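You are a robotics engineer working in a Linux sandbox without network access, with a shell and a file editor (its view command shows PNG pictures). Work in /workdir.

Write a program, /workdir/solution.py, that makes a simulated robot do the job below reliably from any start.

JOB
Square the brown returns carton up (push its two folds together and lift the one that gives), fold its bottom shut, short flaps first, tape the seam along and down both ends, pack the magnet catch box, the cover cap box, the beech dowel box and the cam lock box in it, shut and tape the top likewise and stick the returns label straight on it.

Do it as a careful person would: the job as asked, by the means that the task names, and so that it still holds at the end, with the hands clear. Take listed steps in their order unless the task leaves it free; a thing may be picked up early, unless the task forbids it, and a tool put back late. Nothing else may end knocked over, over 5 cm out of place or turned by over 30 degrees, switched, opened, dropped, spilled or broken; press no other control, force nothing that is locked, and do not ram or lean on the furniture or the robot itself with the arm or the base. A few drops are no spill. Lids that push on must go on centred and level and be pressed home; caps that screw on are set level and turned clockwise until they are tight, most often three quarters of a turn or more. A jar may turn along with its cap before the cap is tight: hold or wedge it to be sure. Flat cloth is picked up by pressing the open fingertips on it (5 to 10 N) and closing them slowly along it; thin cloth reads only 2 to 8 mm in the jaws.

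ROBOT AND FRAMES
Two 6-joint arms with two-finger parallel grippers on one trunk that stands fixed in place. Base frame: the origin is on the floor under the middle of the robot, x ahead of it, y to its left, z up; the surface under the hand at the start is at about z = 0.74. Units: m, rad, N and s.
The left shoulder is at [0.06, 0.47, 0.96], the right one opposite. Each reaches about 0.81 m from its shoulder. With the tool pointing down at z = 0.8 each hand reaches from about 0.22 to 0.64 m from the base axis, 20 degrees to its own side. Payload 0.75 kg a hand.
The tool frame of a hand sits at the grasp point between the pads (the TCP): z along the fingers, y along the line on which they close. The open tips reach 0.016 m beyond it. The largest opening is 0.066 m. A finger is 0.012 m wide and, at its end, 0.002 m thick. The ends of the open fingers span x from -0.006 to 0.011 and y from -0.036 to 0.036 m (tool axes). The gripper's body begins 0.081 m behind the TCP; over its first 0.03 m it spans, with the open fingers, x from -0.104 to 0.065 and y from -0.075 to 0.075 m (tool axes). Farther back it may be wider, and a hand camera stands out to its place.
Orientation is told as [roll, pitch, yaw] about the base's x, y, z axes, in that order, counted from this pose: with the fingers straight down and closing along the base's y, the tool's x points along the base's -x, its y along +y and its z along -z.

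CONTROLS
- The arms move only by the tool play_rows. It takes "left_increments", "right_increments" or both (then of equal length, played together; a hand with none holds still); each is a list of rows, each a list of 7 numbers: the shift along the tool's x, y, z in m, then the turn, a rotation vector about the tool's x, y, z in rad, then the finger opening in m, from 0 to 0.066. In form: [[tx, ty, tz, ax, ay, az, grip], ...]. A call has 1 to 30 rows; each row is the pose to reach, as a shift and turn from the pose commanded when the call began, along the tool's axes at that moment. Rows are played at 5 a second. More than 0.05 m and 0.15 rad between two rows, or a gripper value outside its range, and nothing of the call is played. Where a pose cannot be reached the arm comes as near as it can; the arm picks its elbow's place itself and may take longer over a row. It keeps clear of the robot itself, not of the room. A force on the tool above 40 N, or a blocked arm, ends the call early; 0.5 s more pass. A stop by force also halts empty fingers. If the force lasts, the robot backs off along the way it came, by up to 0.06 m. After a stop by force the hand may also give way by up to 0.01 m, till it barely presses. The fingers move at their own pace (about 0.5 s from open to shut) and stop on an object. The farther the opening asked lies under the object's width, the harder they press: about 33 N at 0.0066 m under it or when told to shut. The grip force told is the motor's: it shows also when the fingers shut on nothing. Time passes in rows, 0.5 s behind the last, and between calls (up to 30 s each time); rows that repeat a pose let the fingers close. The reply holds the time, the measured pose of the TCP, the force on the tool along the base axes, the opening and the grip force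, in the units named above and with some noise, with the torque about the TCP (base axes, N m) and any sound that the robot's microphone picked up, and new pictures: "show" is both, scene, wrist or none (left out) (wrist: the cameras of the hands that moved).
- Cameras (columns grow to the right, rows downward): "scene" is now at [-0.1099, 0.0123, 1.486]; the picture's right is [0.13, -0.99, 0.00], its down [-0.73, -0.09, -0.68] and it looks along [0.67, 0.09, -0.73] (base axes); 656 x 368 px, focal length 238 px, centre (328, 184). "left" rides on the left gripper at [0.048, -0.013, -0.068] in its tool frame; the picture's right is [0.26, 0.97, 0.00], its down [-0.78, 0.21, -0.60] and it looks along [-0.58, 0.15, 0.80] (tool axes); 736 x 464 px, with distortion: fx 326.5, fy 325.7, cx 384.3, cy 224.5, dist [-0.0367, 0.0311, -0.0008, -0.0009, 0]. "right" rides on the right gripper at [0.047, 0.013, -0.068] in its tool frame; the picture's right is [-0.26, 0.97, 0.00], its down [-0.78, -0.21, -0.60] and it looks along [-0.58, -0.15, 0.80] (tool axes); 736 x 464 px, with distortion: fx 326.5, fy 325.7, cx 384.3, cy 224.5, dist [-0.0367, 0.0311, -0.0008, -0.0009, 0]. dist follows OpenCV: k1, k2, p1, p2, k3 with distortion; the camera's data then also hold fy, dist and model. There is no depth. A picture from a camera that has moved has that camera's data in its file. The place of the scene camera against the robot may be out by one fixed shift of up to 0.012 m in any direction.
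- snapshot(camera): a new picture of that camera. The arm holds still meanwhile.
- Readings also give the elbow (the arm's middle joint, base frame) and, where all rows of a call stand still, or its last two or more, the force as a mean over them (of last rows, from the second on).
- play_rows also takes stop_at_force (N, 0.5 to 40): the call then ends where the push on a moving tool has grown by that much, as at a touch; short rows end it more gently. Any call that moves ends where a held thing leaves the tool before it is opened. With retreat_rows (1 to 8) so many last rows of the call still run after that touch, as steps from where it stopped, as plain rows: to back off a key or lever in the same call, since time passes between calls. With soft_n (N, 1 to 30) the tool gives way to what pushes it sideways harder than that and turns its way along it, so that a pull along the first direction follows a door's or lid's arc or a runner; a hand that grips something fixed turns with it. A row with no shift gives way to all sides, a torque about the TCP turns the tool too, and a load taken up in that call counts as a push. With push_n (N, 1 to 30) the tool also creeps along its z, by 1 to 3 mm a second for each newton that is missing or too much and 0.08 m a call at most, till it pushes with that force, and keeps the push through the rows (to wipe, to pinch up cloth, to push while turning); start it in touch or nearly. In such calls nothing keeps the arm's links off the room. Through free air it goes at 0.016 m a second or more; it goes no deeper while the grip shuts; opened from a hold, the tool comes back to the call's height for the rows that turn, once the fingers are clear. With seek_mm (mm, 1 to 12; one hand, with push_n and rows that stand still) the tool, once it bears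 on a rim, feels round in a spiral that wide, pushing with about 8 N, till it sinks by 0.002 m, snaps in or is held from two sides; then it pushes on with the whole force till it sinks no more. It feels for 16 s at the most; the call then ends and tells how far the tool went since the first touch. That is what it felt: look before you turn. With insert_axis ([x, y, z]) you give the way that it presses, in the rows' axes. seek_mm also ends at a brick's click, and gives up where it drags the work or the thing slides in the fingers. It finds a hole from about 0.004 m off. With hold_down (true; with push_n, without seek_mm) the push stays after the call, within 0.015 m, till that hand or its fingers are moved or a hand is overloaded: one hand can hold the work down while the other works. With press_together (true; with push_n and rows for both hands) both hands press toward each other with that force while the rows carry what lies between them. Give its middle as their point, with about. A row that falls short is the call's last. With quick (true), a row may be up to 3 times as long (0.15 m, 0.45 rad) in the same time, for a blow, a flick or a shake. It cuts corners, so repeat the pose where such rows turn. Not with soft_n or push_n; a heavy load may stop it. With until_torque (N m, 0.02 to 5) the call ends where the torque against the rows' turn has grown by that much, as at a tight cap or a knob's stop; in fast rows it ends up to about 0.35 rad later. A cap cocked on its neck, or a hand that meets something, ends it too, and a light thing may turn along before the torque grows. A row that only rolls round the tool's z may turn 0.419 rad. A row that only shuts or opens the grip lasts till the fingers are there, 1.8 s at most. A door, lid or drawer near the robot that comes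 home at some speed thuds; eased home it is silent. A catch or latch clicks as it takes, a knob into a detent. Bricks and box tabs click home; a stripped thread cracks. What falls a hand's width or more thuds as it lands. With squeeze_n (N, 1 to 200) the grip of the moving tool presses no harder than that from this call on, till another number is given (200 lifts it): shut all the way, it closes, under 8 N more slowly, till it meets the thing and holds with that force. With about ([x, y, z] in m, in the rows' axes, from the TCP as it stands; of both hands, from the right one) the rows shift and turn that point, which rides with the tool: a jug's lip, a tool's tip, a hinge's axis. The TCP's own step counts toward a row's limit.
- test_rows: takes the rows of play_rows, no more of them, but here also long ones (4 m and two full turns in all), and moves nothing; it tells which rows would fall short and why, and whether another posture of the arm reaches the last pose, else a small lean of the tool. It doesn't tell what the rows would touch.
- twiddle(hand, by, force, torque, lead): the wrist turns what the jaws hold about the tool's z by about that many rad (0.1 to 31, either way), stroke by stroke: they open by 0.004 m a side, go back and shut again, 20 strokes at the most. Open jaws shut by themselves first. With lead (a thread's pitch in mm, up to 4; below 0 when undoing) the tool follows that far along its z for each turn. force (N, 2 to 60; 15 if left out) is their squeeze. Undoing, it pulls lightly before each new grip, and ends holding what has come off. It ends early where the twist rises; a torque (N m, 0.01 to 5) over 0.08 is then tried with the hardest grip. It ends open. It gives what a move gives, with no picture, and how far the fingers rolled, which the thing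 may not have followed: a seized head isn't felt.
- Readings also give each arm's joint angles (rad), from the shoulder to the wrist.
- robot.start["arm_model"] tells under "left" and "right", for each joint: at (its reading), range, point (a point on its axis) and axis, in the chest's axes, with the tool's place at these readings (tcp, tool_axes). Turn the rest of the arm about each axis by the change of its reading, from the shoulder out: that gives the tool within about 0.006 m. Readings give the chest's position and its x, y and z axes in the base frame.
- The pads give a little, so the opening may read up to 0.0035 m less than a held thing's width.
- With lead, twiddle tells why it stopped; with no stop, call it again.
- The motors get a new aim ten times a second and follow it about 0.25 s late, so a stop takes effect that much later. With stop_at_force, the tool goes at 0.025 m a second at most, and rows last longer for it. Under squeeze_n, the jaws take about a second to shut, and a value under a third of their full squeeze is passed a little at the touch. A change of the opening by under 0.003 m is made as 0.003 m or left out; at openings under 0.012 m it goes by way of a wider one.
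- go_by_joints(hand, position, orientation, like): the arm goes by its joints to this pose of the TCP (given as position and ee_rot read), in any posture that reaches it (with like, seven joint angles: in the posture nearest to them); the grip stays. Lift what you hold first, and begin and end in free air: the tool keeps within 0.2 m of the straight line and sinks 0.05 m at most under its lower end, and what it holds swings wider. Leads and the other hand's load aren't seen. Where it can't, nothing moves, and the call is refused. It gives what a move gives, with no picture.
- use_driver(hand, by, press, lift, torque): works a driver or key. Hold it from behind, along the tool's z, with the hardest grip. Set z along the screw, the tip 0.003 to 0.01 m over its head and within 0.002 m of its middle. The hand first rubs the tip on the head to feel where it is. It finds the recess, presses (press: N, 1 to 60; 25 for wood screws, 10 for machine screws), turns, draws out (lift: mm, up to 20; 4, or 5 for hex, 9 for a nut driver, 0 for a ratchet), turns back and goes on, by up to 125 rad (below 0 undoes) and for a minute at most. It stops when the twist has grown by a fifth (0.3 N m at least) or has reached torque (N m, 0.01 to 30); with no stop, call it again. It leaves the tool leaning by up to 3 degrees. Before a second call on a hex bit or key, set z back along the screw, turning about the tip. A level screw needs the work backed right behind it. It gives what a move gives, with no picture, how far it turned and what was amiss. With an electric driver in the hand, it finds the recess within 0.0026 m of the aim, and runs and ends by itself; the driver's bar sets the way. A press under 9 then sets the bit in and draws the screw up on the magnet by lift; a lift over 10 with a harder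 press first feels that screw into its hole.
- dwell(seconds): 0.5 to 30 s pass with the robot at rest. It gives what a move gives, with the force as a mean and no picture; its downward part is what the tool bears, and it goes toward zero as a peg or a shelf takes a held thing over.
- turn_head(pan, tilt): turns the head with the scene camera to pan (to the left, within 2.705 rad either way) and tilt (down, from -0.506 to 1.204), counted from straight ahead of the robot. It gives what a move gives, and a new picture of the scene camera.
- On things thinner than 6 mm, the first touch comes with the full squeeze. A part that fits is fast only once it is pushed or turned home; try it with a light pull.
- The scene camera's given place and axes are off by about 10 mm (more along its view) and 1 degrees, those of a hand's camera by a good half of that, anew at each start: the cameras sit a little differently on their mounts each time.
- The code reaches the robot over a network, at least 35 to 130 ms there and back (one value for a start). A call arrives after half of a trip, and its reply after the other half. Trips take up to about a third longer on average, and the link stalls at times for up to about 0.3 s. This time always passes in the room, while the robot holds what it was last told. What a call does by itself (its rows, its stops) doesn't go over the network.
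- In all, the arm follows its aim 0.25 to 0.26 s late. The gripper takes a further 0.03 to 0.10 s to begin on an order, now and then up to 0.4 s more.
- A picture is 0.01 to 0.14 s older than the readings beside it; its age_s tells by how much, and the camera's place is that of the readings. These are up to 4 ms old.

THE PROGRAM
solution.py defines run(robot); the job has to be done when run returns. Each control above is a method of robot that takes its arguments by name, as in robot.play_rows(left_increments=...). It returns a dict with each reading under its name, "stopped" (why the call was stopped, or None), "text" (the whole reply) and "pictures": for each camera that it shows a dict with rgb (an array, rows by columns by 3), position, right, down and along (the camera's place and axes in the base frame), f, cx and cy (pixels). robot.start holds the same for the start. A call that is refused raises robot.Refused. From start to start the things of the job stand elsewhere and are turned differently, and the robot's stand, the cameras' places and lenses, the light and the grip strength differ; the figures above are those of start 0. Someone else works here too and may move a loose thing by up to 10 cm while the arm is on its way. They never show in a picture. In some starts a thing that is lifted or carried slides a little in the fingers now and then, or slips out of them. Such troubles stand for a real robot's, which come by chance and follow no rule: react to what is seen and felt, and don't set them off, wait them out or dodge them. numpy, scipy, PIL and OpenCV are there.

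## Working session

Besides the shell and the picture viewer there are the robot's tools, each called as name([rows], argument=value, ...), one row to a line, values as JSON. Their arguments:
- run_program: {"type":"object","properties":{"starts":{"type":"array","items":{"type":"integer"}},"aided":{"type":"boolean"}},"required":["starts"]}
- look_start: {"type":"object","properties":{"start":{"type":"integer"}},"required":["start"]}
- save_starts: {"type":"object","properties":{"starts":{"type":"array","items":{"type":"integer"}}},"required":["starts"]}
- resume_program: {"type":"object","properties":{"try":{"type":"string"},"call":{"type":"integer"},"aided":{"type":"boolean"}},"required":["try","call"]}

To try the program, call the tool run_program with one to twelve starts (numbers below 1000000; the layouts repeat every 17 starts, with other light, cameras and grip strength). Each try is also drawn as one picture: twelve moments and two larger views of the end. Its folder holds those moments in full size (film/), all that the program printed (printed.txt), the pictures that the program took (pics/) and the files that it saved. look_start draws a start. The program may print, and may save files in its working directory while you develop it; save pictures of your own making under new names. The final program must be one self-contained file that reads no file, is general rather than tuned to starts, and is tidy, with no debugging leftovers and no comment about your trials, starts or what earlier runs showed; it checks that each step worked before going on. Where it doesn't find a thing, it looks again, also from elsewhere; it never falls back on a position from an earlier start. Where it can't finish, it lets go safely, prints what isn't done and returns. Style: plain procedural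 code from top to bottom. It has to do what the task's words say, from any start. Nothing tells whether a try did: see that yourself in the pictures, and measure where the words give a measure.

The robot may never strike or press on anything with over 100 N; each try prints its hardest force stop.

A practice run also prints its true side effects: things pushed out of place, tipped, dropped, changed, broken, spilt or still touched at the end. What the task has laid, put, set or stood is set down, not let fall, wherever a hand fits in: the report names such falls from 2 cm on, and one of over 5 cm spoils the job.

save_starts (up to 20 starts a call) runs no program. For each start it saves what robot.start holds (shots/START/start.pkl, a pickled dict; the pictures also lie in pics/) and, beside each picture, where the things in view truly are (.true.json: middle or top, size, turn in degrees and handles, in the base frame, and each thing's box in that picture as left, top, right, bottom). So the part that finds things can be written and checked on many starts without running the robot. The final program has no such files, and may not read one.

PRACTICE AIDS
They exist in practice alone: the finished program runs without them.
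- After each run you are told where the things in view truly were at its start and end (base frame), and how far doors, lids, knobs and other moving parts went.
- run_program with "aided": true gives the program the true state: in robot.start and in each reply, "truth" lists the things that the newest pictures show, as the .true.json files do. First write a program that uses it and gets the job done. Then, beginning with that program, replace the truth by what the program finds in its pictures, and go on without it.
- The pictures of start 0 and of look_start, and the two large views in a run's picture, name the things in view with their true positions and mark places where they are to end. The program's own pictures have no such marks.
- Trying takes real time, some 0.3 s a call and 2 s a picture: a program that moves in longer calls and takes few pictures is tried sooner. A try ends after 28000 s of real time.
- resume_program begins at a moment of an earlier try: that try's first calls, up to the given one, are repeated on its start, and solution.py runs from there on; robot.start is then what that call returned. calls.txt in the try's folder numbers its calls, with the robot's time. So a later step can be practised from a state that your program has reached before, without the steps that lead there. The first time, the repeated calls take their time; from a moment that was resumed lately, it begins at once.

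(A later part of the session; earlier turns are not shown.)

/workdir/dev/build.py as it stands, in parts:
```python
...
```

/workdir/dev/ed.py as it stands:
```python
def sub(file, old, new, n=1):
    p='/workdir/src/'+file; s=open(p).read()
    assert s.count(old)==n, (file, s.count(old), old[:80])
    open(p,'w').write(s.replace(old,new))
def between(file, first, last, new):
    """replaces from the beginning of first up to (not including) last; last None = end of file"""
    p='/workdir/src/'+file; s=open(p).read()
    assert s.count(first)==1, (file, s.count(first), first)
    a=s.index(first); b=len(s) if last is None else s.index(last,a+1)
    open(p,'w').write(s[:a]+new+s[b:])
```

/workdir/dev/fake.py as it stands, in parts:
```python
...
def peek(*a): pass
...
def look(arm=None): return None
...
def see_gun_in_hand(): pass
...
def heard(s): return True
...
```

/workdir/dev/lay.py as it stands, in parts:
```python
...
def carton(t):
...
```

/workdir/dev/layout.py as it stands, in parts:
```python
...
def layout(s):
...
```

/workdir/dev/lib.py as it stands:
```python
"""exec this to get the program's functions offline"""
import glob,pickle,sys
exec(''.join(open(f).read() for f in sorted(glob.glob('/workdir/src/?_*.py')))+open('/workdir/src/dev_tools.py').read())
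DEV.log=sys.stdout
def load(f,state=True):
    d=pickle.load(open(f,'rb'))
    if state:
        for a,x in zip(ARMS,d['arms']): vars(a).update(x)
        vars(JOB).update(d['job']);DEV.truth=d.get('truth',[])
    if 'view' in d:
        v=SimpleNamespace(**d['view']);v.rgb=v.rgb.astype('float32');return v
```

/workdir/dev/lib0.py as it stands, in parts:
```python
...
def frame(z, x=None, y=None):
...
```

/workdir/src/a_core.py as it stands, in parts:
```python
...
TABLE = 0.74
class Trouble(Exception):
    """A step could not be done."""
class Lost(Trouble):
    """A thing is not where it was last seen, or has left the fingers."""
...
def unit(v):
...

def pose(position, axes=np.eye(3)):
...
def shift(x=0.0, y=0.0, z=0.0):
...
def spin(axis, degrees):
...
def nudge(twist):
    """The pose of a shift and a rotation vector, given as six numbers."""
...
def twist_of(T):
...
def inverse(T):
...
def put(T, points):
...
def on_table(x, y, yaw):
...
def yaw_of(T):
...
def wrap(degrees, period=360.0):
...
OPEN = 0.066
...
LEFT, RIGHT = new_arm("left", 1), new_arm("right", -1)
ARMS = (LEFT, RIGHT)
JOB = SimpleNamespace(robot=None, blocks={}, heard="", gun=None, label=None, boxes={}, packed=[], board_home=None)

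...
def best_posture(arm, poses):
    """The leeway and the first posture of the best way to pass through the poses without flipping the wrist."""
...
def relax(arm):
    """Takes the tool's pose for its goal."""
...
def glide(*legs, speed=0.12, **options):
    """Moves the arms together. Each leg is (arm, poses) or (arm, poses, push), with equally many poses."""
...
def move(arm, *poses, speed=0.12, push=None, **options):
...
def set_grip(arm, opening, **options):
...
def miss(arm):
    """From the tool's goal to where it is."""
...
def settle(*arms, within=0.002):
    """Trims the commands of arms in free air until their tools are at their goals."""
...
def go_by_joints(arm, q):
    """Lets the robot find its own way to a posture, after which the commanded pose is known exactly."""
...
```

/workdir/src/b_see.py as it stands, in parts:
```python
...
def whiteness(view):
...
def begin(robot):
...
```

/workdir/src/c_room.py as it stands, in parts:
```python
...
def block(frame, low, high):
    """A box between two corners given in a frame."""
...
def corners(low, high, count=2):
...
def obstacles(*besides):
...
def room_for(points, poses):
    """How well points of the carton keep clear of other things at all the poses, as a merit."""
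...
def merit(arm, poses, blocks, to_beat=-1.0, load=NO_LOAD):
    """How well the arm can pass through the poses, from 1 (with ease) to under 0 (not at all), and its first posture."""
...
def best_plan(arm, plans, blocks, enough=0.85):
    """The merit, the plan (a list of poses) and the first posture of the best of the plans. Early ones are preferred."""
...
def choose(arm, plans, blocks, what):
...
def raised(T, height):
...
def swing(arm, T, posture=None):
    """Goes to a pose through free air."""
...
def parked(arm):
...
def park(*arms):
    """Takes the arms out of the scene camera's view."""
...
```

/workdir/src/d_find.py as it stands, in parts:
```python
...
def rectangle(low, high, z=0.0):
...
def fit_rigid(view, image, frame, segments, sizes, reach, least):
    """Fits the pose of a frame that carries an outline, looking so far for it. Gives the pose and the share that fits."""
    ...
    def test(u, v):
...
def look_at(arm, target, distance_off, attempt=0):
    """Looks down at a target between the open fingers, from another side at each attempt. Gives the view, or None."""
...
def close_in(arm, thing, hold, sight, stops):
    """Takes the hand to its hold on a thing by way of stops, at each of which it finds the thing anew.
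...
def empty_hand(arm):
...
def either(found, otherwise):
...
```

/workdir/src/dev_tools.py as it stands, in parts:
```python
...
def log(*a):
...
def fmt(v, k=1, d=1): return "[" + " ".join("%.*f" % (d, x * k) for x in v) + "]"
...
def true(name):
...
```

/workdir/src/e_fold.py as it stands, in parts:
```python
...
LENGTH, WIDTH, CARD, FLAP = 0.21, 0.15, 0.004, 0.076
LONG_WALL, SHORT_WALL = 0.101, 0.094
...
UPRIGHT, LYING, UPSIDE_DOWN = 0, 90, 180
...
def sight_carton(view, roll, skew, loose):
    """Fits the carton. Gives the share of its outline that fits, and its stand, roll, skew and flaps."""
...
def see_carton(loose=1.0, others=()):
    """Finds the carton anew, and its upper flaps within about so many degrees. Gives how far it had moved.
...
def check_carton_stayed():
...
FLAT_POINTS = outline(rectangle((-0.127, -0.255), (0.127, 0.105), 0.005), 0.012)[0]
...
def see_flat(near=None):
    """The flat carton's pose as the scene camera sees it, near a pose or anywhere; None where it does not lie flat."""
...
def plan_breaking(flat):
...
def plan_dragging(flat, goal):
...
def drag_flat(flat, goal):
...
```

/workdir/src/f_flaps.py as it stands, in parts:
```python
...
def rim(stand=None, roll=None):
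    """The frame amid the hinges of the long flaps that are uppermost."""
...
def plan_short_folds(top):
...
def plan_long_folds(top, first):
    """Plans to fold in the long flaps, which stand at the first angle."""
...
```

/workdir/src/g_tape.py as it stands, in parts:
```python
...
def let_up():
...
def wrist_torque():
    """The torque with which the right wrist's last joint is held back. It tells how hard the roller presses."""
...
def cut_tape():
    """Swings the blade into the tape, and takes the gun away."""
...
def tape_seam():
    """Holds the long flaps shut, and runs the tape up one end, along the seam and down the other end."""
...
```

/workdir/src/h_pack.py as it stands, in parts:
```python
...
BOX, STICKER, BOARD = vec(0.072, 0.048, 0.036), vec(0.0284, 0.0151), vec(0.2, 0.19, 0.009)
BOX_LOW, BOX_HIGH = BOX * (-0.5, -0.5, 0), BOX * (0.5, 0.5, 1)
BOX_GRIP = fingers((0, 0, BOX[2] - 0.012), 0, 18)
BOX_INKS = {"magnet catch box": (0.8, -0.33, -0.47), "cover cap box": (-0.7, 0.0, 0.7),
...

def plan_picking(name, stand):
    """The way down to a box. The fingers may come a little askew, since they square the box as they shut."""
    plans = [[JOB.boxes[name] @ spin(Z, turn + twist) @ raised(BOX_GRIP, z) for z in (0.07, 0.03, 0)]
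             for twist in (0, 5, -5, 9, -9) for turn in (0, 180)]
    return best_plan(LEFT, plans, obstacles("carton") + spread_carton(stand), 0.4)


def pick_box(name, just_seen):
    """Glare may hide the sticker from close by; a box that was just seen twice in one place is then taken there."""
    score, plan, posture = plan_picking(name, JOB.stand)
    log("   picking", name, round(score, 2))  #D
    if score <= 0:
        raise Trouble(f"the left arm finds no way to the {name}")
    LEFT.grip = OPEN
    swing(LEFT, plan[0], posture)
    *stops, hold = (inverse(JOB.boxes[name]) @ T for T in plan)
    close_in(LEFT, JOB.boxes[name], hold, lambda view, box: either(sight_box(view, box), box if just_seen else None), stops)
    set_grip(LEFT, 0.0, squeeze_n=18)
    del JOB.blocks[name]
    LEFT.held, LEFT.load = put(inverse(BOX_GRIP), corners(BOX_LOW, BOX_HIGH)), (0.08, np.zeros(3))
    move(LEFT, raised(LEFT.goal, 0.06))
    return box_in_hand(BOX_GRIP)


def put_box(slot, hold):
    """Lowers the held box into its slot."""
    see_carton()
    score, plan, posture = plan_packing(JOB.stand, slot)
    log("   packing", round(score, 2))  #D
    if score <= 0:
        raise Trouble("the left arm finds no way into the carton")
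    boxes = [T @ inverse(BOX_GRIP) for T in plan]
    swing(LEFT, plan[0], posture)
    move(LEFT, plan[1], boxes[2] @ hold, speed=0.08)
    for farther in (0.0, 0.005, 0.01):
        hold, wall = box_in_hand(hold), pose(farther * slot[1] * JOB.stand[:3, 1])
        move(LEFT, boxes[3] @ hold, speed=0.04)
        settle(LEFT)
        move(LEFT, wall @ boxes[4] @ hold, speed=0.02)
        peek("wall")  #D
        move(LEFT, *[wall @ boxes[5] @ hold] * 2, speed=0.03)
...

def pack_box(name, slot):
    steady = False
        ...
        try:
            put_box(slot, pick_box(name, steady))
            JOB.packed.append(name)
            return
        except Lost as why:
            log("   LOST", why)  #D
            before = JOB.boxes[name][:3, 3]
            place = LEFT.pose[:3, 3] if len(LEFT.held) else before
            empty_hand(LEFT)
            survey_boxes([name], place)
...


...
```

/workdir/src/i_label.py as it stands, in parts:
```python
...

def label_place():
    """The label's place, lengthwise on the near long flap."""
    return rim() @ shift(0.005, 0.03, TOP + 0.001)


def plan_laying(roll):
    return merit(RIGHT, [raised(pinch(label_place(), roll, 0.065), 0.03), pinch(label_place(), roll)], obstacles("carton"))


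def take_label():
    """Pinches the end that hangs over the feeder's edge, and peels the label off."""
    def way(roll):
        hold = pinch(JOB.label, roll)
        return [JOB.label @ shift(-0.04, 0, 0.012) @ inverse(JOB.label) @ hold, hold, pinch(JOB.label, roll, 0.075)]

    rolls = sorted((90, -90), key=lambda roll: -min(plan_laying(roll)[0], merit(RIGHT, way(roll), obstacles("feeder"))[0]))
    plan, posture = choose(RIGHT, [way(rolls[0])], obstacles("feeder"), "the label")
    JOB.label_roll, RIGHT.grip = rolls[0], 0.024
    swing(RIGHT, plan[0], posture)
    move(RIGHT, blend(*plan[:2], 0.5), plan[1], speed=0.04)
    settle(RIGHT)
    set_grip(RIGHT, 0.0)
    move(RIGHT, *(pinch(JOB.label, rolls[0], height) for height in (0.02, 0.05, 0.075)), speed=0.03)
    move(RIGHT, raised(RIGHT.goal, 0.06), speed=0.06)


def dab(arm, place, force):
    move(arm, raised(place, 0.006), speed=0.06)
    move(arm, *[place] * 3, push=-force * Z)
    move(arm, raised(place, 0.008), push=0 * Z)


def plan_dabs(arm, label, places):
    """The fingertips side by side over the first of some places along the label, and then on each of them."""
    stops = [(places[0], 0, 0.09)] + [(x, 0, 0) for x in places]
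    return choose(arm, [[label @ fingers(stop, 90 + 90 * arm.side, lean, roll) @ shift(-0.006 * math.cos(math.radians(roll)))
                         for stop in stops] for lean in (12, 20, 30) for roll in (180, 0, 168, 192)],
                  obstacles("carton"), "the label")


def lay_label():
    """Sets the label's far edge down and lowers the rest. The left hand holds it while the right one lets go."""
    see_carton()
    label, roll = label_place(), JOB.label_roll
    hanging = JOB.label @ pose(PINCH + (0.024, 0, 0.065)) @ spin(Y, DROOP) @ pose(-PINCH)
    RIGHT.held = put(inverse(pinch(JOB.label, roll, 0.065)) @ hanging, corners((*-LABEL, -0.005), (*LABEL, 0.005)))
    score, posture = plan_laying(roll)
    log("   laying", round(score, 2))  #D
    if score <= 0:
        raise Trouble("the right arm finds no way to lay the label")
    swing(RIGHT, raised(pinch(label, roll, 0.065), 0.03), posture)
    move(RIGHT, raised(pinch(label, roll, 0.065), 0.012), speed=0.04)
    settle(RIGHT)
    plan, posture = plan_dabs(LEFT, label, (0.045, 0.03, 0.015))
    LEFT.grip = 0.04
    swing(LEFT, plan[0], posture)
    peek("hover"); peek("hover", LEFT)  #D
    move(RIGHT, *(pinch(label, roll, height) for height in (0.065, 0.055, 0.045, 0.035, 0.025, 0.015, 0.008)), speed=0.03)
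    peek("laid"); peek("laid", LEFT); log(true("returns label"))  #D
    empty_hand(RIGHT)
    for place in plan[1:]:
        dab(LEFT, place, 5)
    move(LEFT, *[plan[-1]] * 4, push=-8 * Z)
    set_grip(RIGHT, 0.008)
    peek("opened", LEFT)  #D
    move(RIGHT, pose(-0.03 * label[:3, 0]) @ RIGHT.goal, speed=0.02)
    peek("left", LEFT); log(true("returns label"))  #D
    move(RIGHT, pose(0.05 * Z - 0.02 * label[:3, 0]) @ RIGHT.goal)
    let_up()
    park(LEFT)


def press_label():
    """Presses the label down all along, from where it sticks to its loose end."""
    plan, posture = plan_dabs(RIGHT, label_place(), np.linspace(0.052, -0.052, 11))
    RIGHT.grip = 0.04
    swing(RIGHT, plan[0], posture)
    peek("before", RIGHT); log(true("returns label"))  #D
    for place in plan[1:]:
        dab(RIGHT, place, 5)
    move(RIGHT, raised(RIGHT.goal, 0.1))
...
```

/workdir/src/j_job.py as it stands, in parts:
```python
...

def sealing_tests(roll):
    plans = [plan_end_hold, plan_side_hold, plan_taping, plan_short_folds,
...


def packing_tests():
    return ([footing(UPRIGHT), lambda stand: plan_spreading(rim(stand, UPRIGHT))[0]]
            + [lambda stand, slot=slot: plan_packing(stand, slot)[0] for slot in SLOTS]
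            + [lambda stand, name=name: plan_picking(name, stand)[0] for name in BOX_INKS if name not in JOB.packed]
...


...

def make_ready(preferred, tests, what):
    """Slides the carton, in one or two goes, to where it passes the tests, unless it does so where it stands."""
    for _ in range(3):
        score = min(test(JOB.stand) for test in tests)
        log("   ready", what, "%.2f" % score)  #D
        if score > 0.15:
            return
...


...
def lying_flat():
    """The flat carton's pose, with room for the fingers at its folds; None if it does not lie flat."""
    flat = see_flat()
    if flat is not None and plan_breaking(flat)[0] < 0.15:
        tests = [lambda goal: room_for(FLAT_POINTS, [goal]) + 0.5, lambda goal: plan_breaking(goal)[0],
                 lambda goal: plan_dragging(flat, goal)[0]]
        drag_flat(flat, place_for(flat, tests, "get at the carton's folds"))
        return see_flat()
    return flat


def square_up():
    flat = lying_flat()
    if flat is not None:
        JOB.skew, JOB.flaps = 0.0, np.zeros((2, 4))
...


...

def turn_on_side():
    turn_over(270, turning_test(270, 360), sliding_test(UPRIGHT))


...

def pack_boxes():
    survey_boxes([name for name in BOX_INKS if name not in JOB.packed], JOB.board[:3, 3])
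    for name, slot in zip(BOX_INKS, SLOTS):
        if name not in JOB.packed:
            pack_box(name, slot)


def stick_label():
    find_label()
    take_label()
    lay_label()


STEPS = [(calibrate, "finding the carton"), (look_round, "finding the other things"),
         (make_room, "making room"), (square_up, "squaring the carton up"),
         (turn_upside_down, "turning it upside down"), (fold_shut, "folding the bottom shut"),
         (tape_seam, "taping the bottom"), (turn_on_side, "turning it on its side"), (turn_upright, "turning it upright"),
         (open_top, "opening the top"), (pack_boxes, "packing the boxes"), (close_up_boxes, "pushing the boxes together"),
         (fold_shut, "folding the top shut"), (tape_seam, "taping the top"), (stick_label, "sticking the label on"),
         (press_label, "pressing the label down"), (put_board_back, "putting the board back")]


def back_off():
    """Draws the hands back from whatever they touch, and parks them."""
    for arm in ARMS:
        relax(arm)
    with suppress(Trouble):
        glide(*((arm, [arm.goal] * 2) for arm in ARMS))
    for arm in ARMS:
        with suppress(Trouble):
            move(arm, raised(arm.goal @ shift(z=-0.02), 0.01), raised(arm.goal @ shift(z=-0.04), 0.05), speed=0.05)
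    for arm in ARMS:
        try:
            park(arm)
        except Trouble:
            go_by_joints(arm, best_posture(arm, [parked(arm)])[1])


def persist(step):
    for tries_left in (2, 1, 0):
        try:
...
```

View /workdir/dev/v.png

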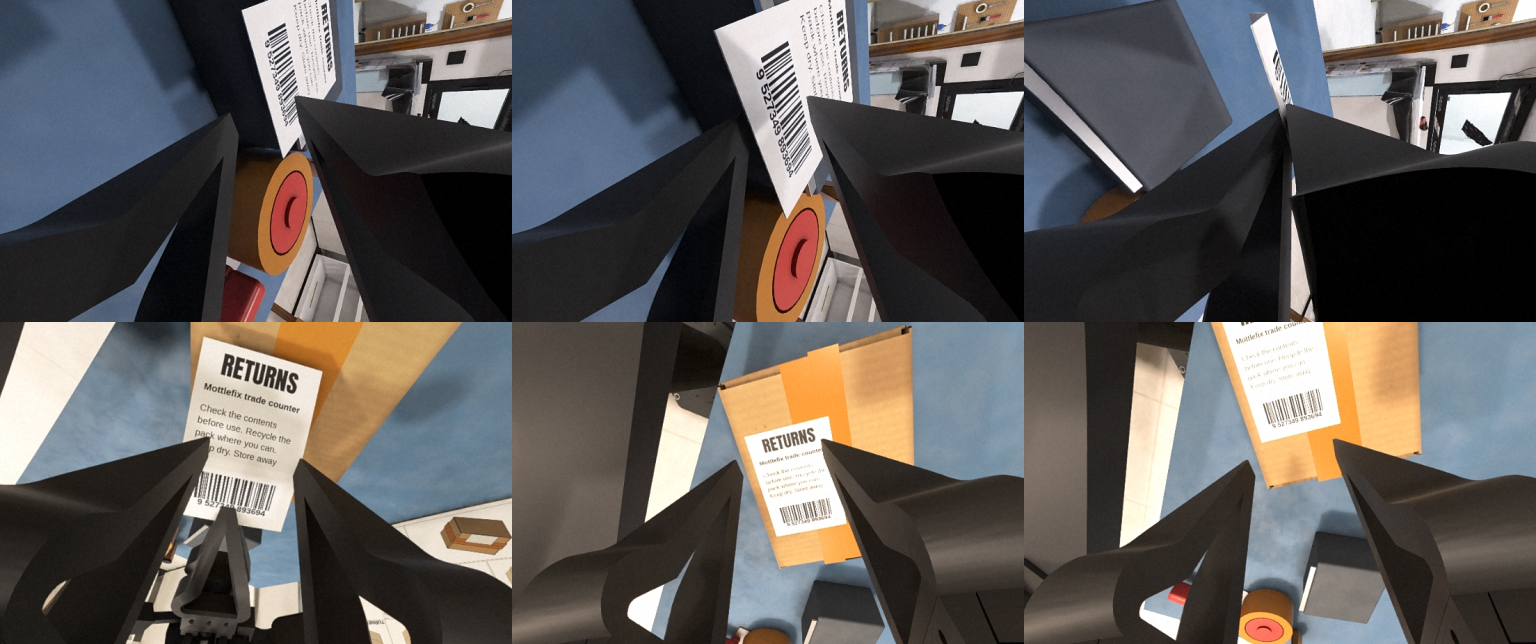

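```bash
cd /workdir && python3 - <<'E'
exec(open('/workdir/dev/ed.py').read())
h='h_pack.py'
between(h,'def plan_picking(','def pack_box(','''def plan_picking(name, stand):
    """The way down to a box from well clear of the carton. Where room is short, the fingers may come a little askew."""
    away = unit((JOB.boxes[name] - stand)[:3, 3] * (1, 1, 0))
    stops = [pose(out * away + up * Z) for out, up in ((0.05, 0.15), (0.02, 0.11), (0, 0.07), (0, 0.03), (0, 0))]
    plans = [[stop @ JOB.boxes[name] @ spin(Z, turn + twist) @ BOX_GRIP for stop in stops]
             for twist in (0, 5, -5, 9, -9) for turn in (0, 180)]
    return best_plan(LEFT, plans, obstacles("carton") + spread_carton(stand), 0.4)


def pick_box(name, just_seen):
    """Glare may hide the sticker from close by; a box that was just seen twice in one place is then taken there."""
    score, plan, posture = plan_picking(name, JOB.stand)
    log("   picking", name, round(score, 2))  #D
    if score <= 0:
        raise Trouble(f"the left arm finds no way to the {name}")
    LEFT.grip, JOB.picking = OPEN, (plan, posture)
    swing(LEFT, plan[0], posture)
    move(LEFT, plan[1])
    *stops, hold = (inverse(JOB.boxes[name]) @ T for T in plan[2:])
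    close_in(LEFT, JOB.boxes[name], hold, lambda view, box: either(sight_box(view, box), box if just_seen else None), stops)
    set_grip(LEFT, 0.0, squeeze_n=18)
    del JOB.blocks[name]
    LEFT.holds, LEFT.held, LEFT.load = name, put(inverse(BOX_GRIP), corners(BOX_LOW, BOX_HIGH)), (0.08, np.zeros(3))
    move(LEFT, raised(LEFT.goal, 0.06))
    hold = box_in_hand(BOX_GRIP)
    move(LEFT, *plan[1::-1])
    return hold


def put_box_back():
    """Sets the held box down where it was taken from."""
    plan, posture = JOB.picking
    swing(LEFT, plan[0], posture)
    move(LEFT, *plan[1:], speed=0.06)
    set_grip(LEFT, OPEN)
    empty_hand(LEFT)
    move(LEFT, *plan[-2::-1])


def come_over(slot):
    """Brings the held box over the carton, and makes sure that the carton is still under it. Gives the way in."""
    see_carton()
    for _ in range(3):
        score, plan, posture = plan_packing(JOB.stand, slot)
        log("   packing", round(score, 2))  #D
        if score <= 0:
            break
        swing(LEFT, plan[0], posture)
        if see_carton() < 0.006:
            return plan
    raise Trouble("the left arm finds no way into the carton")


def put_box(slot, hold):
    """Lowers the held box into its slot."""
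    plan = come_over(slot)
    boxes = [T @ inverse(BOX_GRIP) for T in plan]
    move(LEFT, plan[1], boxes[2] @ hold, speed=0.08)
    if miss(LEFT)[2] > 0.009:
        move(LEFT, *plan[1::-1])
        raise Trouble("something is in a box's way into the carton")
    for farther in (0.0, 0.005, 0.01):
        hold, wall = box_in_hand(hold), pose(farther * slot[1] * JOB.stand[:3, 1])
        move(LEFT, boxes[3] @ hold, speed=0.04)
        settle(LEFT)
        move(LEFT, wall @ boxes[4] @ hold, speed=0.02)
        move(LEFT, *[wall @ boxes[5] @ hold] * 2, speed=0.03)
        if (LEFT.pose @ inverse(box_in_hand(hold)) - boxes[5])[2, 3] < 0.007:
            break
        move(LEFT, boxes[3] @ hold, speed=0.04)
    else:
        move(LEFT, *plan[2::-1])
        raise Trouble("a box does not go down into the carton")
    move(LEFT, wall @ boxes[6] @ hold, speed=0.03)
    set_grip(LEFT, BOX[1] + 0.004)
    JOB.packed.append(LEFT.holds)
    empty_hand(LEFT)
    move(LEFT, wall @ boxes[5] @ hold, plan[3], speed=0.05)
    move(LEFT, *plan[2::-1])


''')
sub(h,'''            put_box(slot, pick_box(name, steady))
            JOB.packed.append(name)
            return
''','''            return put_box(slot, pick_box(name, steady))
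''')
sub(h,'''            place = LEFT.pose[:3, 3] if len(LEFT.held) else before
''','''            place = LEFT.pose[:3, 3] if LEFT.holds else before
            if LEFT.holds and in_carton(LEFT.pose) and place[2] < TABLE + LONG_WALL + FLAP:
                JOB.packed.append(name)
                empty_hand(LEFT)
                return move(LEFT, *plan_packing(JOB.stand, slot)[1][2::-1])
''')

i='i_label.py'
between(i,'def take_label():','def dab(','''def take_label():
    """Pinches the end that hangs over the feeder's edge, and peels the label off."""
    def way(roll):
        hold = pinch(JOB.label, roll)
        return [JOB.label @ shift(-0.04, 0, 0.012) @ inverse(JOB.label) @ hold, hold, pinch(JOB.label, roll, 0.075)]

    rolls = sorted((90, -90), key=lambda roll: -min(plan_laying(roll)[0], merit(RIGHT, way(roll), obstacles("feeder"))[0]))
    plan, posture = choose(RIGHT, [way(rolls[0])], obstacles("feeder"), "the label")
    JOB.label_roll, RIGHT.grip = rolls[0], 0.024
    swing(RIGHT, plan[0], posture)
    JOB.label = close_in(RIGHT, JOB.label, inverse(JOB.label) @ plan[1],
                         lambda view, label: sight_label(view, label, (0.004, 0.004, 0.002, 0.003, 0.003, 0.03), 0.4),
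                         [inverse(JOB.label) @ plan[0]])
    set_grip(RIGHT, 0.0)
    RIGHT.holds = "label"
    move(RIGHT, *(pinch(JOB.label, rolls[0], height) for height in (0.02, 0.05, 0.075)), speed=0.03)
    move(RIGHT, raised(RIGHT.goal, 0.06), speed=0.06)
    RIGHT.held = put(hanging_label(), corners((*-LABEL, -0.005), (*LABEL, 0.005)))
    if any(apart(label, JOB.label) < 0.02 and sight_label(look_at(RIGHT, label[:3, 3], 0.3) or look(), label) is not None
           for label in spot_label(look(), JOB.label[:2, 3], 0.2)):
        empty_hand(RIGHT)
        raise Lost("the label has stayed on the feeder")


def put_label_back():
    """Lays the held label back on the feeder."""
    way = [pinch(JOB.label, JOB.label_roll, height) for height in (0.065, 0.04, 0.02, 0.0)]
    swing(RIGHT, raised(way[0], 0.03), best_posture(RIGHT, way)[1])
    move(RIGHT, *way, speed=0.03)
    set_grip(RIGHT, 0.012)
    empty_hand(RIGHT)
    move(RIGHT, pose(-0.04 * JOB.label[:3, 0]) @ RIGHT.goal, speed=0.03)


def hanging_label():
    """The pose of the held label in the right hand's frame."""
    return inverse(pinch(np.eye(4), JOB.label_roll, 0.065)) @ pose(PINCH + (0.024, 0, 0.065)) @ spin(Y, DROOP) @ pose(-PINCH)


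def label_slip(view):
    """How the held label has slid and turned between the fingers, as a pose in its own frame."""
    tips = RIGHT.pose @ hanging_label() @ pose(PINCH)
    fits = [fit_rigid(view, whiteness(view), tips @ spin(Z, turn), rectangle(-LABEL - PINCH[:2], LABEL - PINCH[:2]),
                      (0.005, 0.005, 0.003, 0.03, 0.15, 0.1), 0.012, 20) for turn in (0, 10, -10, 20, -20)]
    seen, share = max(fits, key=lambda each: each[1] + 0.05 * (each is fits[0]))
    x, y, *_, turn = twist_of(inverse(tips) @ seen) * (share > 0.5)
    log("    hanging", fmt(twist_of(inverse(tips) @ seen), 1000), "%.2f" % share)  #D
    return pose(PINCH) @ nudge((x, y, 0, 0, 0, turn)) @ pose(-PINCH)


''')
between(i,'def lay_label():',None,'''def lay_label():
    """Sets the label's far edge down and lowers the rest. The left hand holds it while the right one lets go."""
    see_carton()
    label, roll = label_place(), JOB.label_roll
    score, posture = plan_laying(roll)
    log("   laying", round(score, 2))  #D
    if score <= 0:
        raise Trouble("the right arm finds no way to lay the label")
    swing(RIGHT, raised(pinch(label, roll, 0.065), 0.03), posture)
    plan, posture = plan_dabs(LEFT, label, (0.045, 0.03, 0.015))
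    LEFT.grip = 0.04
    swing(LEFT, plan[0], posture)
    check_carton_stayed()
    move(RIGHT, raised(pinch(label, roll, 0.065), 0.012), speed=0.04)
    settle(RIGHT)
    aim = label @ inverse(label_slip(look(LEFT)))
    move(RIGHT, raised(pinch(aim, roll, 0.065), 0.012), speed=0.04)
    settle(RIGHT)
    move(RIGHT, *(pinch(aim, roll, height) for height in (0.065, 0.055, 0.045, 0.035, 0.025, 0.015, 0.008)), speed=0.03)
    peek("laid", LEFT); log(true("returns label"))  #D
    empty_hand(RIGHT)
    JOB.label_laid = True
    for place in plan[1:]:
        dab(LEFT, place, 5)
    move(LEFT, *[plan[-1]] * 4, push=-8 * Z)
    set_grip(RIGHT, 0.008)
    move(RIGHT, pose(-0.03 * label[:3, 0]) @ RIGHT.goal, speed=0.02)
    peek("left", LEFT); log(true("returns label"))  #D
    move(RIGHT, pose(0.05 * Z - 0.02 * label[:3, 0]) @ RIGHT.goal)
    let_up()
    park(LEFT)


def see_label_on_carton():
    """The label's pose, seen from the hand over it."""
    view = look(RIGHT)
    for label in [label_place()] + [label_place() @ shift(x, y) for x in (-0.01, 0.01) for y in (-0.01, 0.01)]:
        found = sight_label(view, label, least=0.5)
        if found is not None:
            return found
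    return None


def press_label():
    """Presses the label down all along, from where it sticks to its loose end."""
    places = np.linspace(0.052, -0.052, 11)
    plan, posture = plan_dabs(RIGHT, label_place(), places)
    RIGHT.grip = 0.04
    swing(RIGHT, plan[0], posture)
    check_carton_stayed()
    label = either(see_label_on_carton(), label_place())
    off = shift(*(label - label_place())[:2, 3])
    for place in plan[1:]:
        dab(RIGHT, off @ place, 5)
    move(RIGHT, raised(RIGHT.goal, 0.06), plan[0])
    label = see_label_on_carton()
    log("   LABEL", None if label is None else fmt(twist_of(inverse(label_place()) @ label), 1000), true("returns label"))  #D
    park(RIGHT)
    if label is None or abs(wrap(yaw_of(label) - yaw_of(JOB.stand))) > 6:
        raise Trouble("the label is not seen to sit straight on the carton")
''')
sub('a_core.py','label=None, boxes={}, packed=[], board_home=None)','label=None, label_laid=False,\n                      boxes={}, packed=[], board_home=None)')

j='j_job.py'
between(j,'def sealing_tests(','def packing_tests','''def taping_tests(roll):
    return [footing(roll)] + [lambda stand, plan=plan: plan(rim(stand, roll))[0] for plan in (plan_end_hold, plan_side_hold, plan_taping)]


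def sealing_tests(roll):
    return taping_tests(roll) + [lambda stand: plan_short_folds(rim(stand, roll))[0],
                                 lambda stand: plan_long_folds(rim(stand, roll), -30 * (roll == UPRIGHT))[0]]


def labelling_tests():
    return [footing(UPRIGHT), lambda stand: max(plan_laying(roll, stand)[0] for roll in (90, -90))]


''')
sub(i,'''def label_place():
    """The label's place, lengthwise on the near long flap."""
    return rim() @ shift''','''def label_place(stand=None):
    """The label's place, lengthwise on the near long flap."""
    return rim(stand, UPRIGHT) @ shift''')
sub(i,'''def plan_laying(roll):
    return merit(RIGHT, [raised(pinch(label_place(), roll, 0.065), 0.03), pinch(label_place(), roll)], obstacles("carton"))''','''def plan_laying(roll, stand=None):
    label = label_place(stand)
    return merit(RIGHT, [raised(pinch(label, roll, 0.065), 0.03), pinch(label, roll)], obstacles("carton"))''')
sub(j,'''def make_ready(preferred, tests, what):
    """Slides the carton, in one or two goes, to where it passes the tests, unless it does so where it stands."""
    for _ in range(3):
        score = min(test(JOB.stand) for test in tests)
        log("   ready", what, "%.2f" % score)  #D
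        if score > 0.15:''','''def make_ready(preferred, tests, what, enough=0.15):
    """Slides the carton, in one or two goes, to where it passes the tests, unless it does so where it stands."""
    for _ in range(3):
        score = min(test(JOB.stand) for test in tests)
        log("   ready", what, "%.2f" % score)  #D
        if score > enough:''')
between(j,'''    flat = see_flat()
    if flat is not None and plan_breaking''','def square_up','''    flat = see_flat()
    for enough in (0.15, 0.02, 0.02):
        if flat is None or plan_breaking(flat)[0] > enough:
            break
        tests = [lambda goal: room_for(FLAT_POINTS, [goal]) + 0.5, lambda goal: plan_breaking(goal)[0],
                 lambda goal: plan_dragging(flat, goal)[0]]
        drag_flat(flat, place_for(flat, tests, "get at the carton's folds"))
        flat = see_flat()
    return flat


''')
sub(j,'''def turn_on_side():''','''def tape_shut():
    make_ready(SEALING, taping_tests(JOB.roll)[1:], "tape the carton", 0.02)
    tape_seam()


def turn_on_side():''')
between(j,'def pack_boxes():',None,'''def pack_boxes():
    survey_boxes([name for name in BOX_INKS if name not in JOB.packed], JOB.board[:3, 3])
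    for name in BOX_INKS:
        if name not in JOB.packed:
            slot = SLOTS[len(JOB.packed)]
            if min(plan_picking(name, JOB.stand)[0], plan_packing(JOB.stand, slot)[0]) <= 0:
                make_ready(PACKING, packing_tests(), "pack the carton")
            pack_box(name, slot)


def stick_label():
    if not JOB.label_laid:
        if not RIGHT.holds:
            make_ready(SEALING, labelling_tests(), "label the carton", 0.02)
            find_label()
            take_label()
        lay_label()


STEPS = [(calibrate, "finding the carton"), (look_round, "finding the other things"),
         (make_room, "making room"), (square_up, "squaring the carton up"),
         (turn_upside_down, "turning it upside down"), (fold_shut, "folding the bottom shut"),
         (tape_shut, "taping the bottom"), (turn_on_side, "turning it on its side"), (turn_upright, "turning it upright"),
         (open_top, "opening the top"), (pack_boxes, "packing the boxes"), (close_up_boxes, "pushing the boxes together"),
         (fold_shut, "folding the top shut"), (tape_shut, "taping the top"), (stick_label, "sticking the label on"),
         (press_label, "pressing the label down"), (put_board_back, "putting the board back")]


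def back_off():
    """Draws the hands back from whatever they touch, puts a box or the gun back, and parks the arms."""
    for arm in ARMS:
        relax(arm)
        if arm.holds != "label" and arm.width < 0.01:
            empty_hand(arm)
    with suppress(Trouble):
        glide(*((arm, [arm.goal] * 2) for arm in ARMS))
    for arm in ARMS:
        with suppress(Trouble):
            move(arm, raised(arm.goal @ shift(z=-0.02), 0.01), raised(arm.goal @ shift(z=-0.04), 0.05), speed=0.05)
    for arm, put_back in ((LEFT, put_box_back), (RIGHT, put_gun_back)):
        try:
            if arm.holds not in (None, "label"):
                put_back()
            park(arm)
        except Trouble:
            go_by_joints(arm, best_posture(arm, [parked(arm)])[1])


def persist(step):
    """Tries a step up to four times, each time from parked arms and with a new look at the carton."""
    for tries_left in (3, 2, 1, 0):
        try:
            if tries_left < 3 and "carton" in JOB.blocks:
                see_carton(12)
            return step()
        except Trouble as why:
            log("   TROUBLE", why)  #D
            back_off()
            if not tries_left:
                raise


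def run(robot):
    steps = list(STEPS)
    try:
        begin(robot)
        while steps:
            persist(steps[0][0])
            steps.pop(0)
    except Trouble as why:
        print(f"Stopped, as {why}. Not done: {', '.join(what for _, what in steps)}.")
        with suppress(Trouble):
            if RIGHT.holds == "label":
                put_label_back()
            park(LEFT, RIGHT)
            put_board_back()
''')
sub(j,'''+ [lambda stand, slot=slot: plan_packing(stand, slot)[0] for slot in SLOTS]''','''+ [lambda stand, slot=slot: plan_packing(stand, slot)[0] for slot in SLOTS[len(JOB.packed):]]''')
E
cat > dev/p2.py <<'E'
exec(open('/workdir/dev/lib.py').read())
v=load(glob.glob('/workdir/runs/071*/v001r*')[0]); print('approach'); sight_label(v,JOB.label,(0.004, 0.004, 0.002, 0.003, 0.003, 0.03), 0.4)
print('off 1cm'); sight_label(v,JOB.label@shift(0.01,0.02),(0.004, 0.004, 0.002, 0.003, 0.003, 0.03), 0.4)
for f in ('073*/v003l*','080_start1/v150l*'):
    v=load(glob.glob('/workdir/runs/'+f)[0]); label_slip(v)
    RIGHT.pose=RIGHT.pose@hanging_label()@pose(PINCH)@spin(Z,12)@shift(0.003,0.004)@inverse(hanging_label()@pose(PINCH)); label_slip(v)
for f in ('073*/v008r*','080_start1/v155r*'):
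    v=load(glob.glob('/workdir/runs/'+f)[0]); print('on carton'); sight_label(v,label_place(),least=0.5)
for f in sorted(glob.glob('/workdir/runs/080_start*/v*s_wall*'))[:12]:
    v=load(f); print(f[14:],end=''); sight_carton(v,0,JOB.skew,1.0)
v=load(glob.glob('/workdir/runs/080_start1/v149s*')[0]); sight_carton(v,0,JOB.skew,1.0)
E
python3 dev/p2.py 2>&1 | cut -c1-170; cat dev/dry.py | head -60
```

```text
approach
    label [-1.7 -0.5 -0.5 1.3 -5.8 -0.6] 0.82
off 1cm
    label [11.3 -5.5 -6.0 -0.1 4.9 -19.8] 0.49
    hanging [-0.4 -3.7 -4.4 6.5 -92.7 4.1] 0.52
    hanging [-4.1 -7.5 -4.4 -5.4 -92.0 -205.5] 0.52
    hanging [-2.8 0.5 -4.4 -3.5 -97.0 10.4] 0.49
    hanging [-5.6 -2.9 -4.4 -13.9 -95.9 -199.2] 0.49
on carton
    label [-0.7 -2.0 4.2 0.0 3.4 -3.3] 0.87
on carton
    label [-2.3 1.5 2.9 0.0 2.1 8.5] 0.83
080_start1/v093s_wall.pkl    carton r0 (0.374 -0.005 128.3) skew -1.1 flaps [-39 -38 -0 -1] share 0.99 ERR [7.1 -7.0] -0.5 skew -1.4
080_start1/v100s_wall.pkl    carton r0 (0.378 0.000 126.7) skew -1.2 flaps [-39 -38 -0 -1] share 0.99 ERR [7.4 -7.0] -0.6 skew -1.4
080_start1/v107s_wall.pkl    carton r0 (0.378 0.001 126.2) skew -1.2 flaps [-39 -38 -0 -1] share 0.96 ERR [7.2 -7.3] -0.7 skew -1.4
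080_start1/v114s_wall.pkl    carton r0 (0.378 0.001 126.2) skew -1.1 flaps [-40 -38 -0 -1] share 0.96 ERR [7.2 -7.2] -0.5 skew -1.4
080_start14/v100s_wall.pkl    carton r0 (0.378 0.001 129.6) skew -1.9 flaps [-37 -39 -1 -4] share 0.87 ERR [9.1 3.6] -0.1 skew -2.3
080_start14/v107s_wall.pkl    carton r0 (0.382 0.010 126.4) skew -2.1 flaps [-37 -39 -0 -4] share 0.86 ERR [9.4 3.7] -0.1 skew -2.3
080_start14/v114s_wall.pkl    carton r0 (0.387 0.007 125.6) skew -1.8 flaps [-37 -39 -0 -4] share 0.83 ERR [9.3 3.4] -0.1 skew -2.3
080_start14/v121s_wall.pkl    carton r0 (0.386 0.006 125.9) skew -1.9 flaps [-37 -39 -0 -4] share 0.83 ERR [9.3 3.6] -0.2 skew -2.3
080_start3/v090s_wall.pkl    carton r0 (0.376 -0.001 129.8) skew -1.6 flaps [-40 -41 -2 -1] share 0.96 ERR [0.4 2.5] 0.4 skew -1.6
080_start3/v100s_wall.pkl    carton r0 (0.381 0.007 126.7) skew -1.6 flaps [-40 -40 -2 -1] share 0.95 ERR [0.5 2.4] 0.4 skew -1.6
080_start3/v107s_wall.pkl    carton r0 (0.382 0.009 125.9) skew -1.4 flaps [-40 -40 -2 -1] share 0.95 ERR [0.8 2.6] 0.2 skew -1.6
080_start3/v114s_wall.pkl    carton r0 (0.382 0.009 126.1) skew -1.4 flaps [-40 -40 -2 -1] share 0.95 ERR [0.4 2.5] 0.3 skew -1.6
    carton r0 (0.378 0.001 126.0) skew -1.1 flaps [90 90 90 90] share 0.97 ERR [7.1 -6.9] -0.8 skew -1.3
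exec(open('/workdir/dev/layout.py').read())
exec(open('/workdir/dev/fake.py').read())
import io
verbose='-v' in sys.argv
for s in [int(a) for a in sys.argv[1:] if a!='-v']:
    t=layout(s);JOB.packed=[];JOB.heard='';b=t['returns board'];JOB.board=on_table(*b['centre'][:2],b['yaw'])@shift(z=0.009)
    for a in ARMS: a.grip=a.width=OPEN
    JOB.robot=SimpleNamespace(dwell=lambda **k:None)
    JOB.blocks.pop('carton',None)
    DEV.log=open('/workdir/dev/dry_%d.txt'%s,'w');CLOCK[0]=0;t0=time.time();res='ok'
    for step,what in STEPS[1:]:
        step=globals()[step.__name__]
        log('==',what,'t=%.0f cpu %.0f'%(CLOCK[0],time.time()-t0))
        try: step()
        except (Trouble,AssertionError) as e:
            res='FAIL %s: %s'%(what,e);log(res);break
    print(s,res,'t=%.0f cpu %.0f'%(CLOCK[0],time.time()-t0),flush=True)
```

```bash
cd /workdir && python3 - <<'E'
exec(open('/workdir/dev/ed.py').read())
i='i_label.py'
between(i,'    if any(apart(label, JOB.label)','\n\ndef put_label_back','')
sub(i,'(0.004, 0.004, 0.002, 0.003, 0.003, 0.03), 0.4),','(0.004, 0.004, 0.002, 0.003, 0.003, 0.03), 0.55),')
sub(i,'''    x, y, *_, turn = twist_of(inverse(tips) @ seen) * (share > 0.5)
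    log("    hanging", fmt(twist_of(inverse(tips) @ seen), 1000), "%.2f" % share)  #D
''','''    log("    hanging", fmt(twist_of(inverse(tips) @ seen), 1000), "%.2f" % share)  #D
    if share < 0.35 and spot_label(look(), JOB.label[:2, 3], 0.12):
        empty_hand(RIGHT)
        raise Lost("the label has stayed on the feeder")
    x, y, *_, turn = twist_of(inverse(tips) @ seen) * (share > 0.35)
''')
E
cat dev/fake.py
```

```text
"""A kinematic stand-in for the robot: arms go where they are aimed."""
import time
CLOCK=[0.0]
def fake_send(arms,tracks,**o):
    CLOCK[0]+=0.2*len(tracks[0])+0.6
    for a,t in zip(arms,tracks): a.sent=t[-1]; a.q=a.aim; a.pose=tool_at(a,a.q); a.width=a.grip
send=fake_send
def go_by_joints(arm,q): pass
def peek(*a): pass
def take(r): pass
def look(arm=None): return None
JOB.robot=SimpleNamespace(dwell=lambda **k:None)
def see_carton(loose=1,others=()): note_carton(JOB.stand,JOB.roll); return 0.0
def see_gun_in_hand(): pass
def see_flat(near=None): return JOB.flat if near is None else near
_drag=drag_flat
def drag_flat(flat,goal): _drag(flat,goal); JOB.flat=goal
def sight_gun(view,gun,*a,**k): return gun
def sight_box(view,box,*a,**k): return box
def sight_label(view,l,*a,**k): return l
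def box_in_hand(hold): return hold
def heard(s): return True
def survey_boxes(names,place):
    if names: assert look_at_ok(LEFT,vec(*place[:2],TABLE+0.04),0.36),'no survey view'
def look_at_ok(arm,target,d):
    global look
    look=lambda arm=None:1
    r=look_at(arm,target,d)
    look=lambda arm=None:None
    return r
def find_label(): assert look_at_ok(RIGHT,JOB.label[:3,3],0.3),'no label view'
def find_gun():
    assert look_at_ok(RIGHT,put(JOB.gun,GUN_MIDDLE-0.04*X),0.3),'no gun view'
def look_round():
    survey_boxes(['x'],JOB.board[:2,3]);park(LEFT);find_label();find_gun();park(RIGHT)
def feel(*legs): pass
_bt=between_tips
def between_tips(poses):
    v=_bt(poses)
    return v*(1-0.05*(v[2]<-0.045))
def find_board(): return SimpleNamespace(rgb=np.tile(vec(50,70,120).astype('float32'),(368,656,1)),camera=load('/workdir/runs/074_start3/v023s_look_round.pkl',False).camera,lens=np.array([[238,0,328],[0,238,184],[0,0,1.]]),distortion=np.zeros(5))
_db=drag_board
def drag_board(m):
    _db(m);note_board(pose(m)@JOB.board)
    for n in JOB.boxes:
        if n in JOB.blocks: JOB.boxes[n]=pose(m)@JOB.boxes[n];JOB.blocks[n]=[block(JOB.boxes[n],BOX_LOW,BOX_HIGH)]
```

```bash
cd /workdir && python3 - <<'E'
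s=open('dev/fake.py').read()
s=s.replace('def see_gun_in_hand(): pass','def see_gun_in_hand(**k): pass\ndef wrist_torque(): return 0.6\ndef label_slip(v): return np.eye(4)\n_ct=cut_tape\ndef cut_tape():\n    CUT[0]=True;_ct();CUT[0]=False\nCUT=[False]')
s=s.replace('def heard(s): return True','def heard(s): return s=="rip" or CUT[0]')
open('dev/fake.py','w').write(s)
s=open('dev/dry.py').read()
s=s.replace("JOB.packed=[];","JOB.packed=[];JOB.label_laid=False;JOB.board_home=None;")
open('dev/dry.py','w').write(s)
E
export OMP_NUM_THREADS=1; (python3 dev/dry.py 0 2 4 6 8 10 12 14 16 > dev/o1.txt 2>&1 &) ; timeout 560 python3 dev/dry.py 1 3 5 7 9 11 13 15 > dev/o2.txt 2>&1; cat dev/o1.txt dev/o2.txt | cut -c1-200
```

```text
0 ok t=941 cpu 39
2 ok t=951 cpu 41
4 ok t=975 cpu 66
6 FAIL opening the top: there is no room to pack the carton t=446 cpu 20
8 ok t=1001 cpu 45
10 ok t=982 cpu 139
1 ok t=922 cpu 40
3 ok t=931 cpu 39
5 ok t=938 cpu 56
7 ok t=936 cpu 36
9 ok t=942 cpu 41
11 ok t=948 cpu 94
13 ok t=978 cpu 32
15 ok t=911 cpu 53
```

```bash
cd /workdir; cat dev/o1.txt | cut -c1-200; tail -8 dev/dry_6.txt | cut -c1-160; cat dev/layout.py | head -40
```

```text
0 ok t=941 cpu 39
2 ok t=951 cpu 41
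4 ok t=975 cpu 66
6 FAIL opening the top: there is no room to pack the carton t=446 cpu 20
8 ok t=1001 cpu 45
10 ok t=982 cpu 139
12 ok t=923 cpu 61
14 ok t=979 cpu 26
16 ok t=945 cpu 36
   PLACE turn the carton 0.50 (0.385 -0.060 100)
   places turn the carton 0.89
    route 3 -0.001 [0.02 0.02]
    route 3 -0.001 [0.02 0.02]
== opening the top t=446 cpu 18
   ready pack the carton -inf
   PLACE pack the carton -inf 
FAIL opening the top: there is no room to pack the carton
exec(open('/workdir/dev/lib.py').read())
exec(open('/workdir/dev/lay.py').read().split("if __name__")[0].replace('def T(','def TRUTH(').replace('def carton(','def carton_truth('))
EDGES={2:.275,4:.275,6:.285,14:.285,9:.26}
def layout(s):
    load('/workdir/runs/060_start3/ck_slide.pkl')
    t=TRUTH(s);DEV.truth=list(t.values());JOB.blocks={};true_things()
    L=t['returns label'];JOB.label=pose(L['centre'])@spin(Z,L['yaw']+90)
    JOB.blocks['feeder']=[block(JOB.label,FEEDER_LOW,FEEDER_HIGH)]
    g=t.get('red tape gun') or {'centre':np.add(L['centre'],(-0.072,-0.15,-0.046)),'yaw':0}
    JOB.gun=pose(g['centre'])@spin(Z,g['yaw'])@shift(0.0343+0.1074,0.008-0.0624)
    note_gun(JOB.gun);JOB.packed=[];b=t['returns board'];JOB.board=on_table(*b['centre'][:2],b['yaw'])@shift(z=0.009)
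    c,yaw=carton_truth(t);JOB.flat=on_table(*c,yaw);JOB.edge=EDGES.get(s,0.227)
    JOB.board_home=None;JOB.blocks['card']=[block(np.eye(4),(JOB.edge+0.47,-0.35,0.0),(1.1,0.35,1.05))]
    JOB.skew,JOB.flaps=-1.5,np.zeros((2,4))
    JOB.boxes={n:on_table(*v['centre'][:2],v['yaw'])@shift(z=0.009) for n,v in t.items() if n.endswith(' box')}
    for a in ARMS:
        a.error=np.zeros(15);a.q=best_posture(a,[parked(a)])[1];a.pose=tool_at(a,a.q);rest_where_it_is(a);empty_hand(a)
    return t
```

```bash
cd /workdir && head -12 dev/dry_6.txt | cut -c1-140; cat > dev/p3.py <<'E'
exec(open('/workdir/dev/layout.py').read())
t=layout(int(sys.argv[1])); JOB.blocks.pop('carton',None)
print(fmt(JOB.board[:2,3],1,3), yaw_of(JOB.board))
mv=0.07*spin(Z,float(sys.argv[2]))[:3,0]*(float(sys.argv[2])>0)
note_board(pose(mv)@JOB.board)
for n in JOB.boxes: JOB.boxes[n]=pose(mv)@JOB.boxes[n];JOB.blocks[n]=[block(JOB.boxes[n],BOX_LOW,BOX_HIGH)]
for n,b in JOB.boxes.items(): print(n,fmt(b[:2,3],1,3),round(yaw_of(b)))
for p in (PACKING, on_table(0.38,-0.03,126), on_table(0.365,0.01,133), on_table(0.365,-0.03,133)):
    print(fmt([t(p) for t in packing_tests()],1,2))
E
python3 dev/p3.py 6 70; python3 dev/p3.py 6 0
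```

```text
== finding the other things t=0 cpu 0
== making room t=25 cpu 0
   board drag [24 66 0] 1.0
== squaring the carton up t=58 cpu 3
   PLACE get at the carton's folds 0.50 (0.405 -0.039 21)
   places draw the flat carton clear 0.96
   PLACE open the carton 0.50 (0.391 -0.054 103)
   places get at the carton's folds 0.88
   TOUCH [3.0 3.0]
   LOW 374.8 [0.0 -0.0 0.0] [0.0 0.0 -0.0]
   UP [-0.0 0.0 0.0]
   SPAN 379.8 [0.0 -0.0 0.0] [-0.0 0.0 0.0]
[0.540 0.229] -87.0
magnet catch box [0.513 0.344] -87
cover cap box [0.519 0.241] -87
beech dowel box [0.609 0.349] -87
cam lock box [0.615 0.246] -87
[0.60 1.00 0.72 0.60 0.84 0.87 1.00 1.00 0.47 -inf 0.91 0.85]
[1.20 1.00 0.34 -inf 0.39 0.09 1.00 1.00 0.61 -inf 1.00 0.82]
[0.60 1.00 0.96 0.93 0.91 0.87 1.00 1.00 0.74 -inf 0.68 1.00]
[0.60 1.00 0.44 -0.14 0.59 0.55 1.00 1.00 0.53 -inf 1.00 0.97]
[0.540 0.229] -87.0
magnet catch box [0.489 0.278] -87
cover cap box [0.495 0.175] -87
beech dowel box [0.585 0.283] -87
cam lock box [0.591 0.180] -87
[0.60 1.00 0.72 0.60 0.84 0.87 1.00 1.00 1.00 -inf 0.91 0.85]
[1.20 1.00 0.34 -inf 0.39 0.09 1.00 1.00 1.00 -inf 1.00 0.82]
[0.60 1.00 0.96 0.93 0.91 0.87 1.00 1.00 1.00 -inf 0.68 1.00]
[0.60 1.00 0.44 -0.14 0.59 0.55 1.00 1.00 1.00 -inf 1.00 0.97]
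```

```bash
cd /workdir && python3 - <<'E'
exec(open('/workdir/dev/ed.py').read())
sub('h_pack.py','''    away = unit((JOB.boxes[name] - stand)[:3, 3] * (1, 1, 0))
    stops = [pose(out * away + up * Z) for out, up in ((0.05, 0.15), (0.02, 0.11), (0, 0.07), (0, 0.03), (0, 0))]
''','''    away = unit((JOB.boxes[name] - stand)[:3, 3] * (1, 1, 0))
    near = np.clip((0.28 - apart(JOB.boxes[name], stand)) / 0.08, 0, 1)
    stops = [pose(near * (out * away + up * Z) + height * Z)
             for out, up, height in ((0.05, 0.08, 0.07), (0.02, 0.04, 0.07), (0, 0, 0.07), (0, 0, 0.03), (0, 0, 0))]
''')
E
export OMP_NUM_THREADS=1; python3 dev/dry.py 6 4 > dev/o1.txt 2>&1 & python3 dev/dry.py 8 14 > dev/o2.txt 2>&1; wait; cat dev/o1.txt dev/o2.txt | cut -c1-200; python3 dev/build.py --final -o /tmp/final.py && python3 -m pyflakes /tmp/final.py 2>&1 | head; python3 dev/build.py; rm -rf src_bak_081; cp -r src src_bak_081
```

```text
6 ok t=954 cpu 30
4 ok t=972 cpu 74
8 ok t=1000 cpu 50
14 ok t=978 cpu 28
python3.13: No module named pyflakes
```

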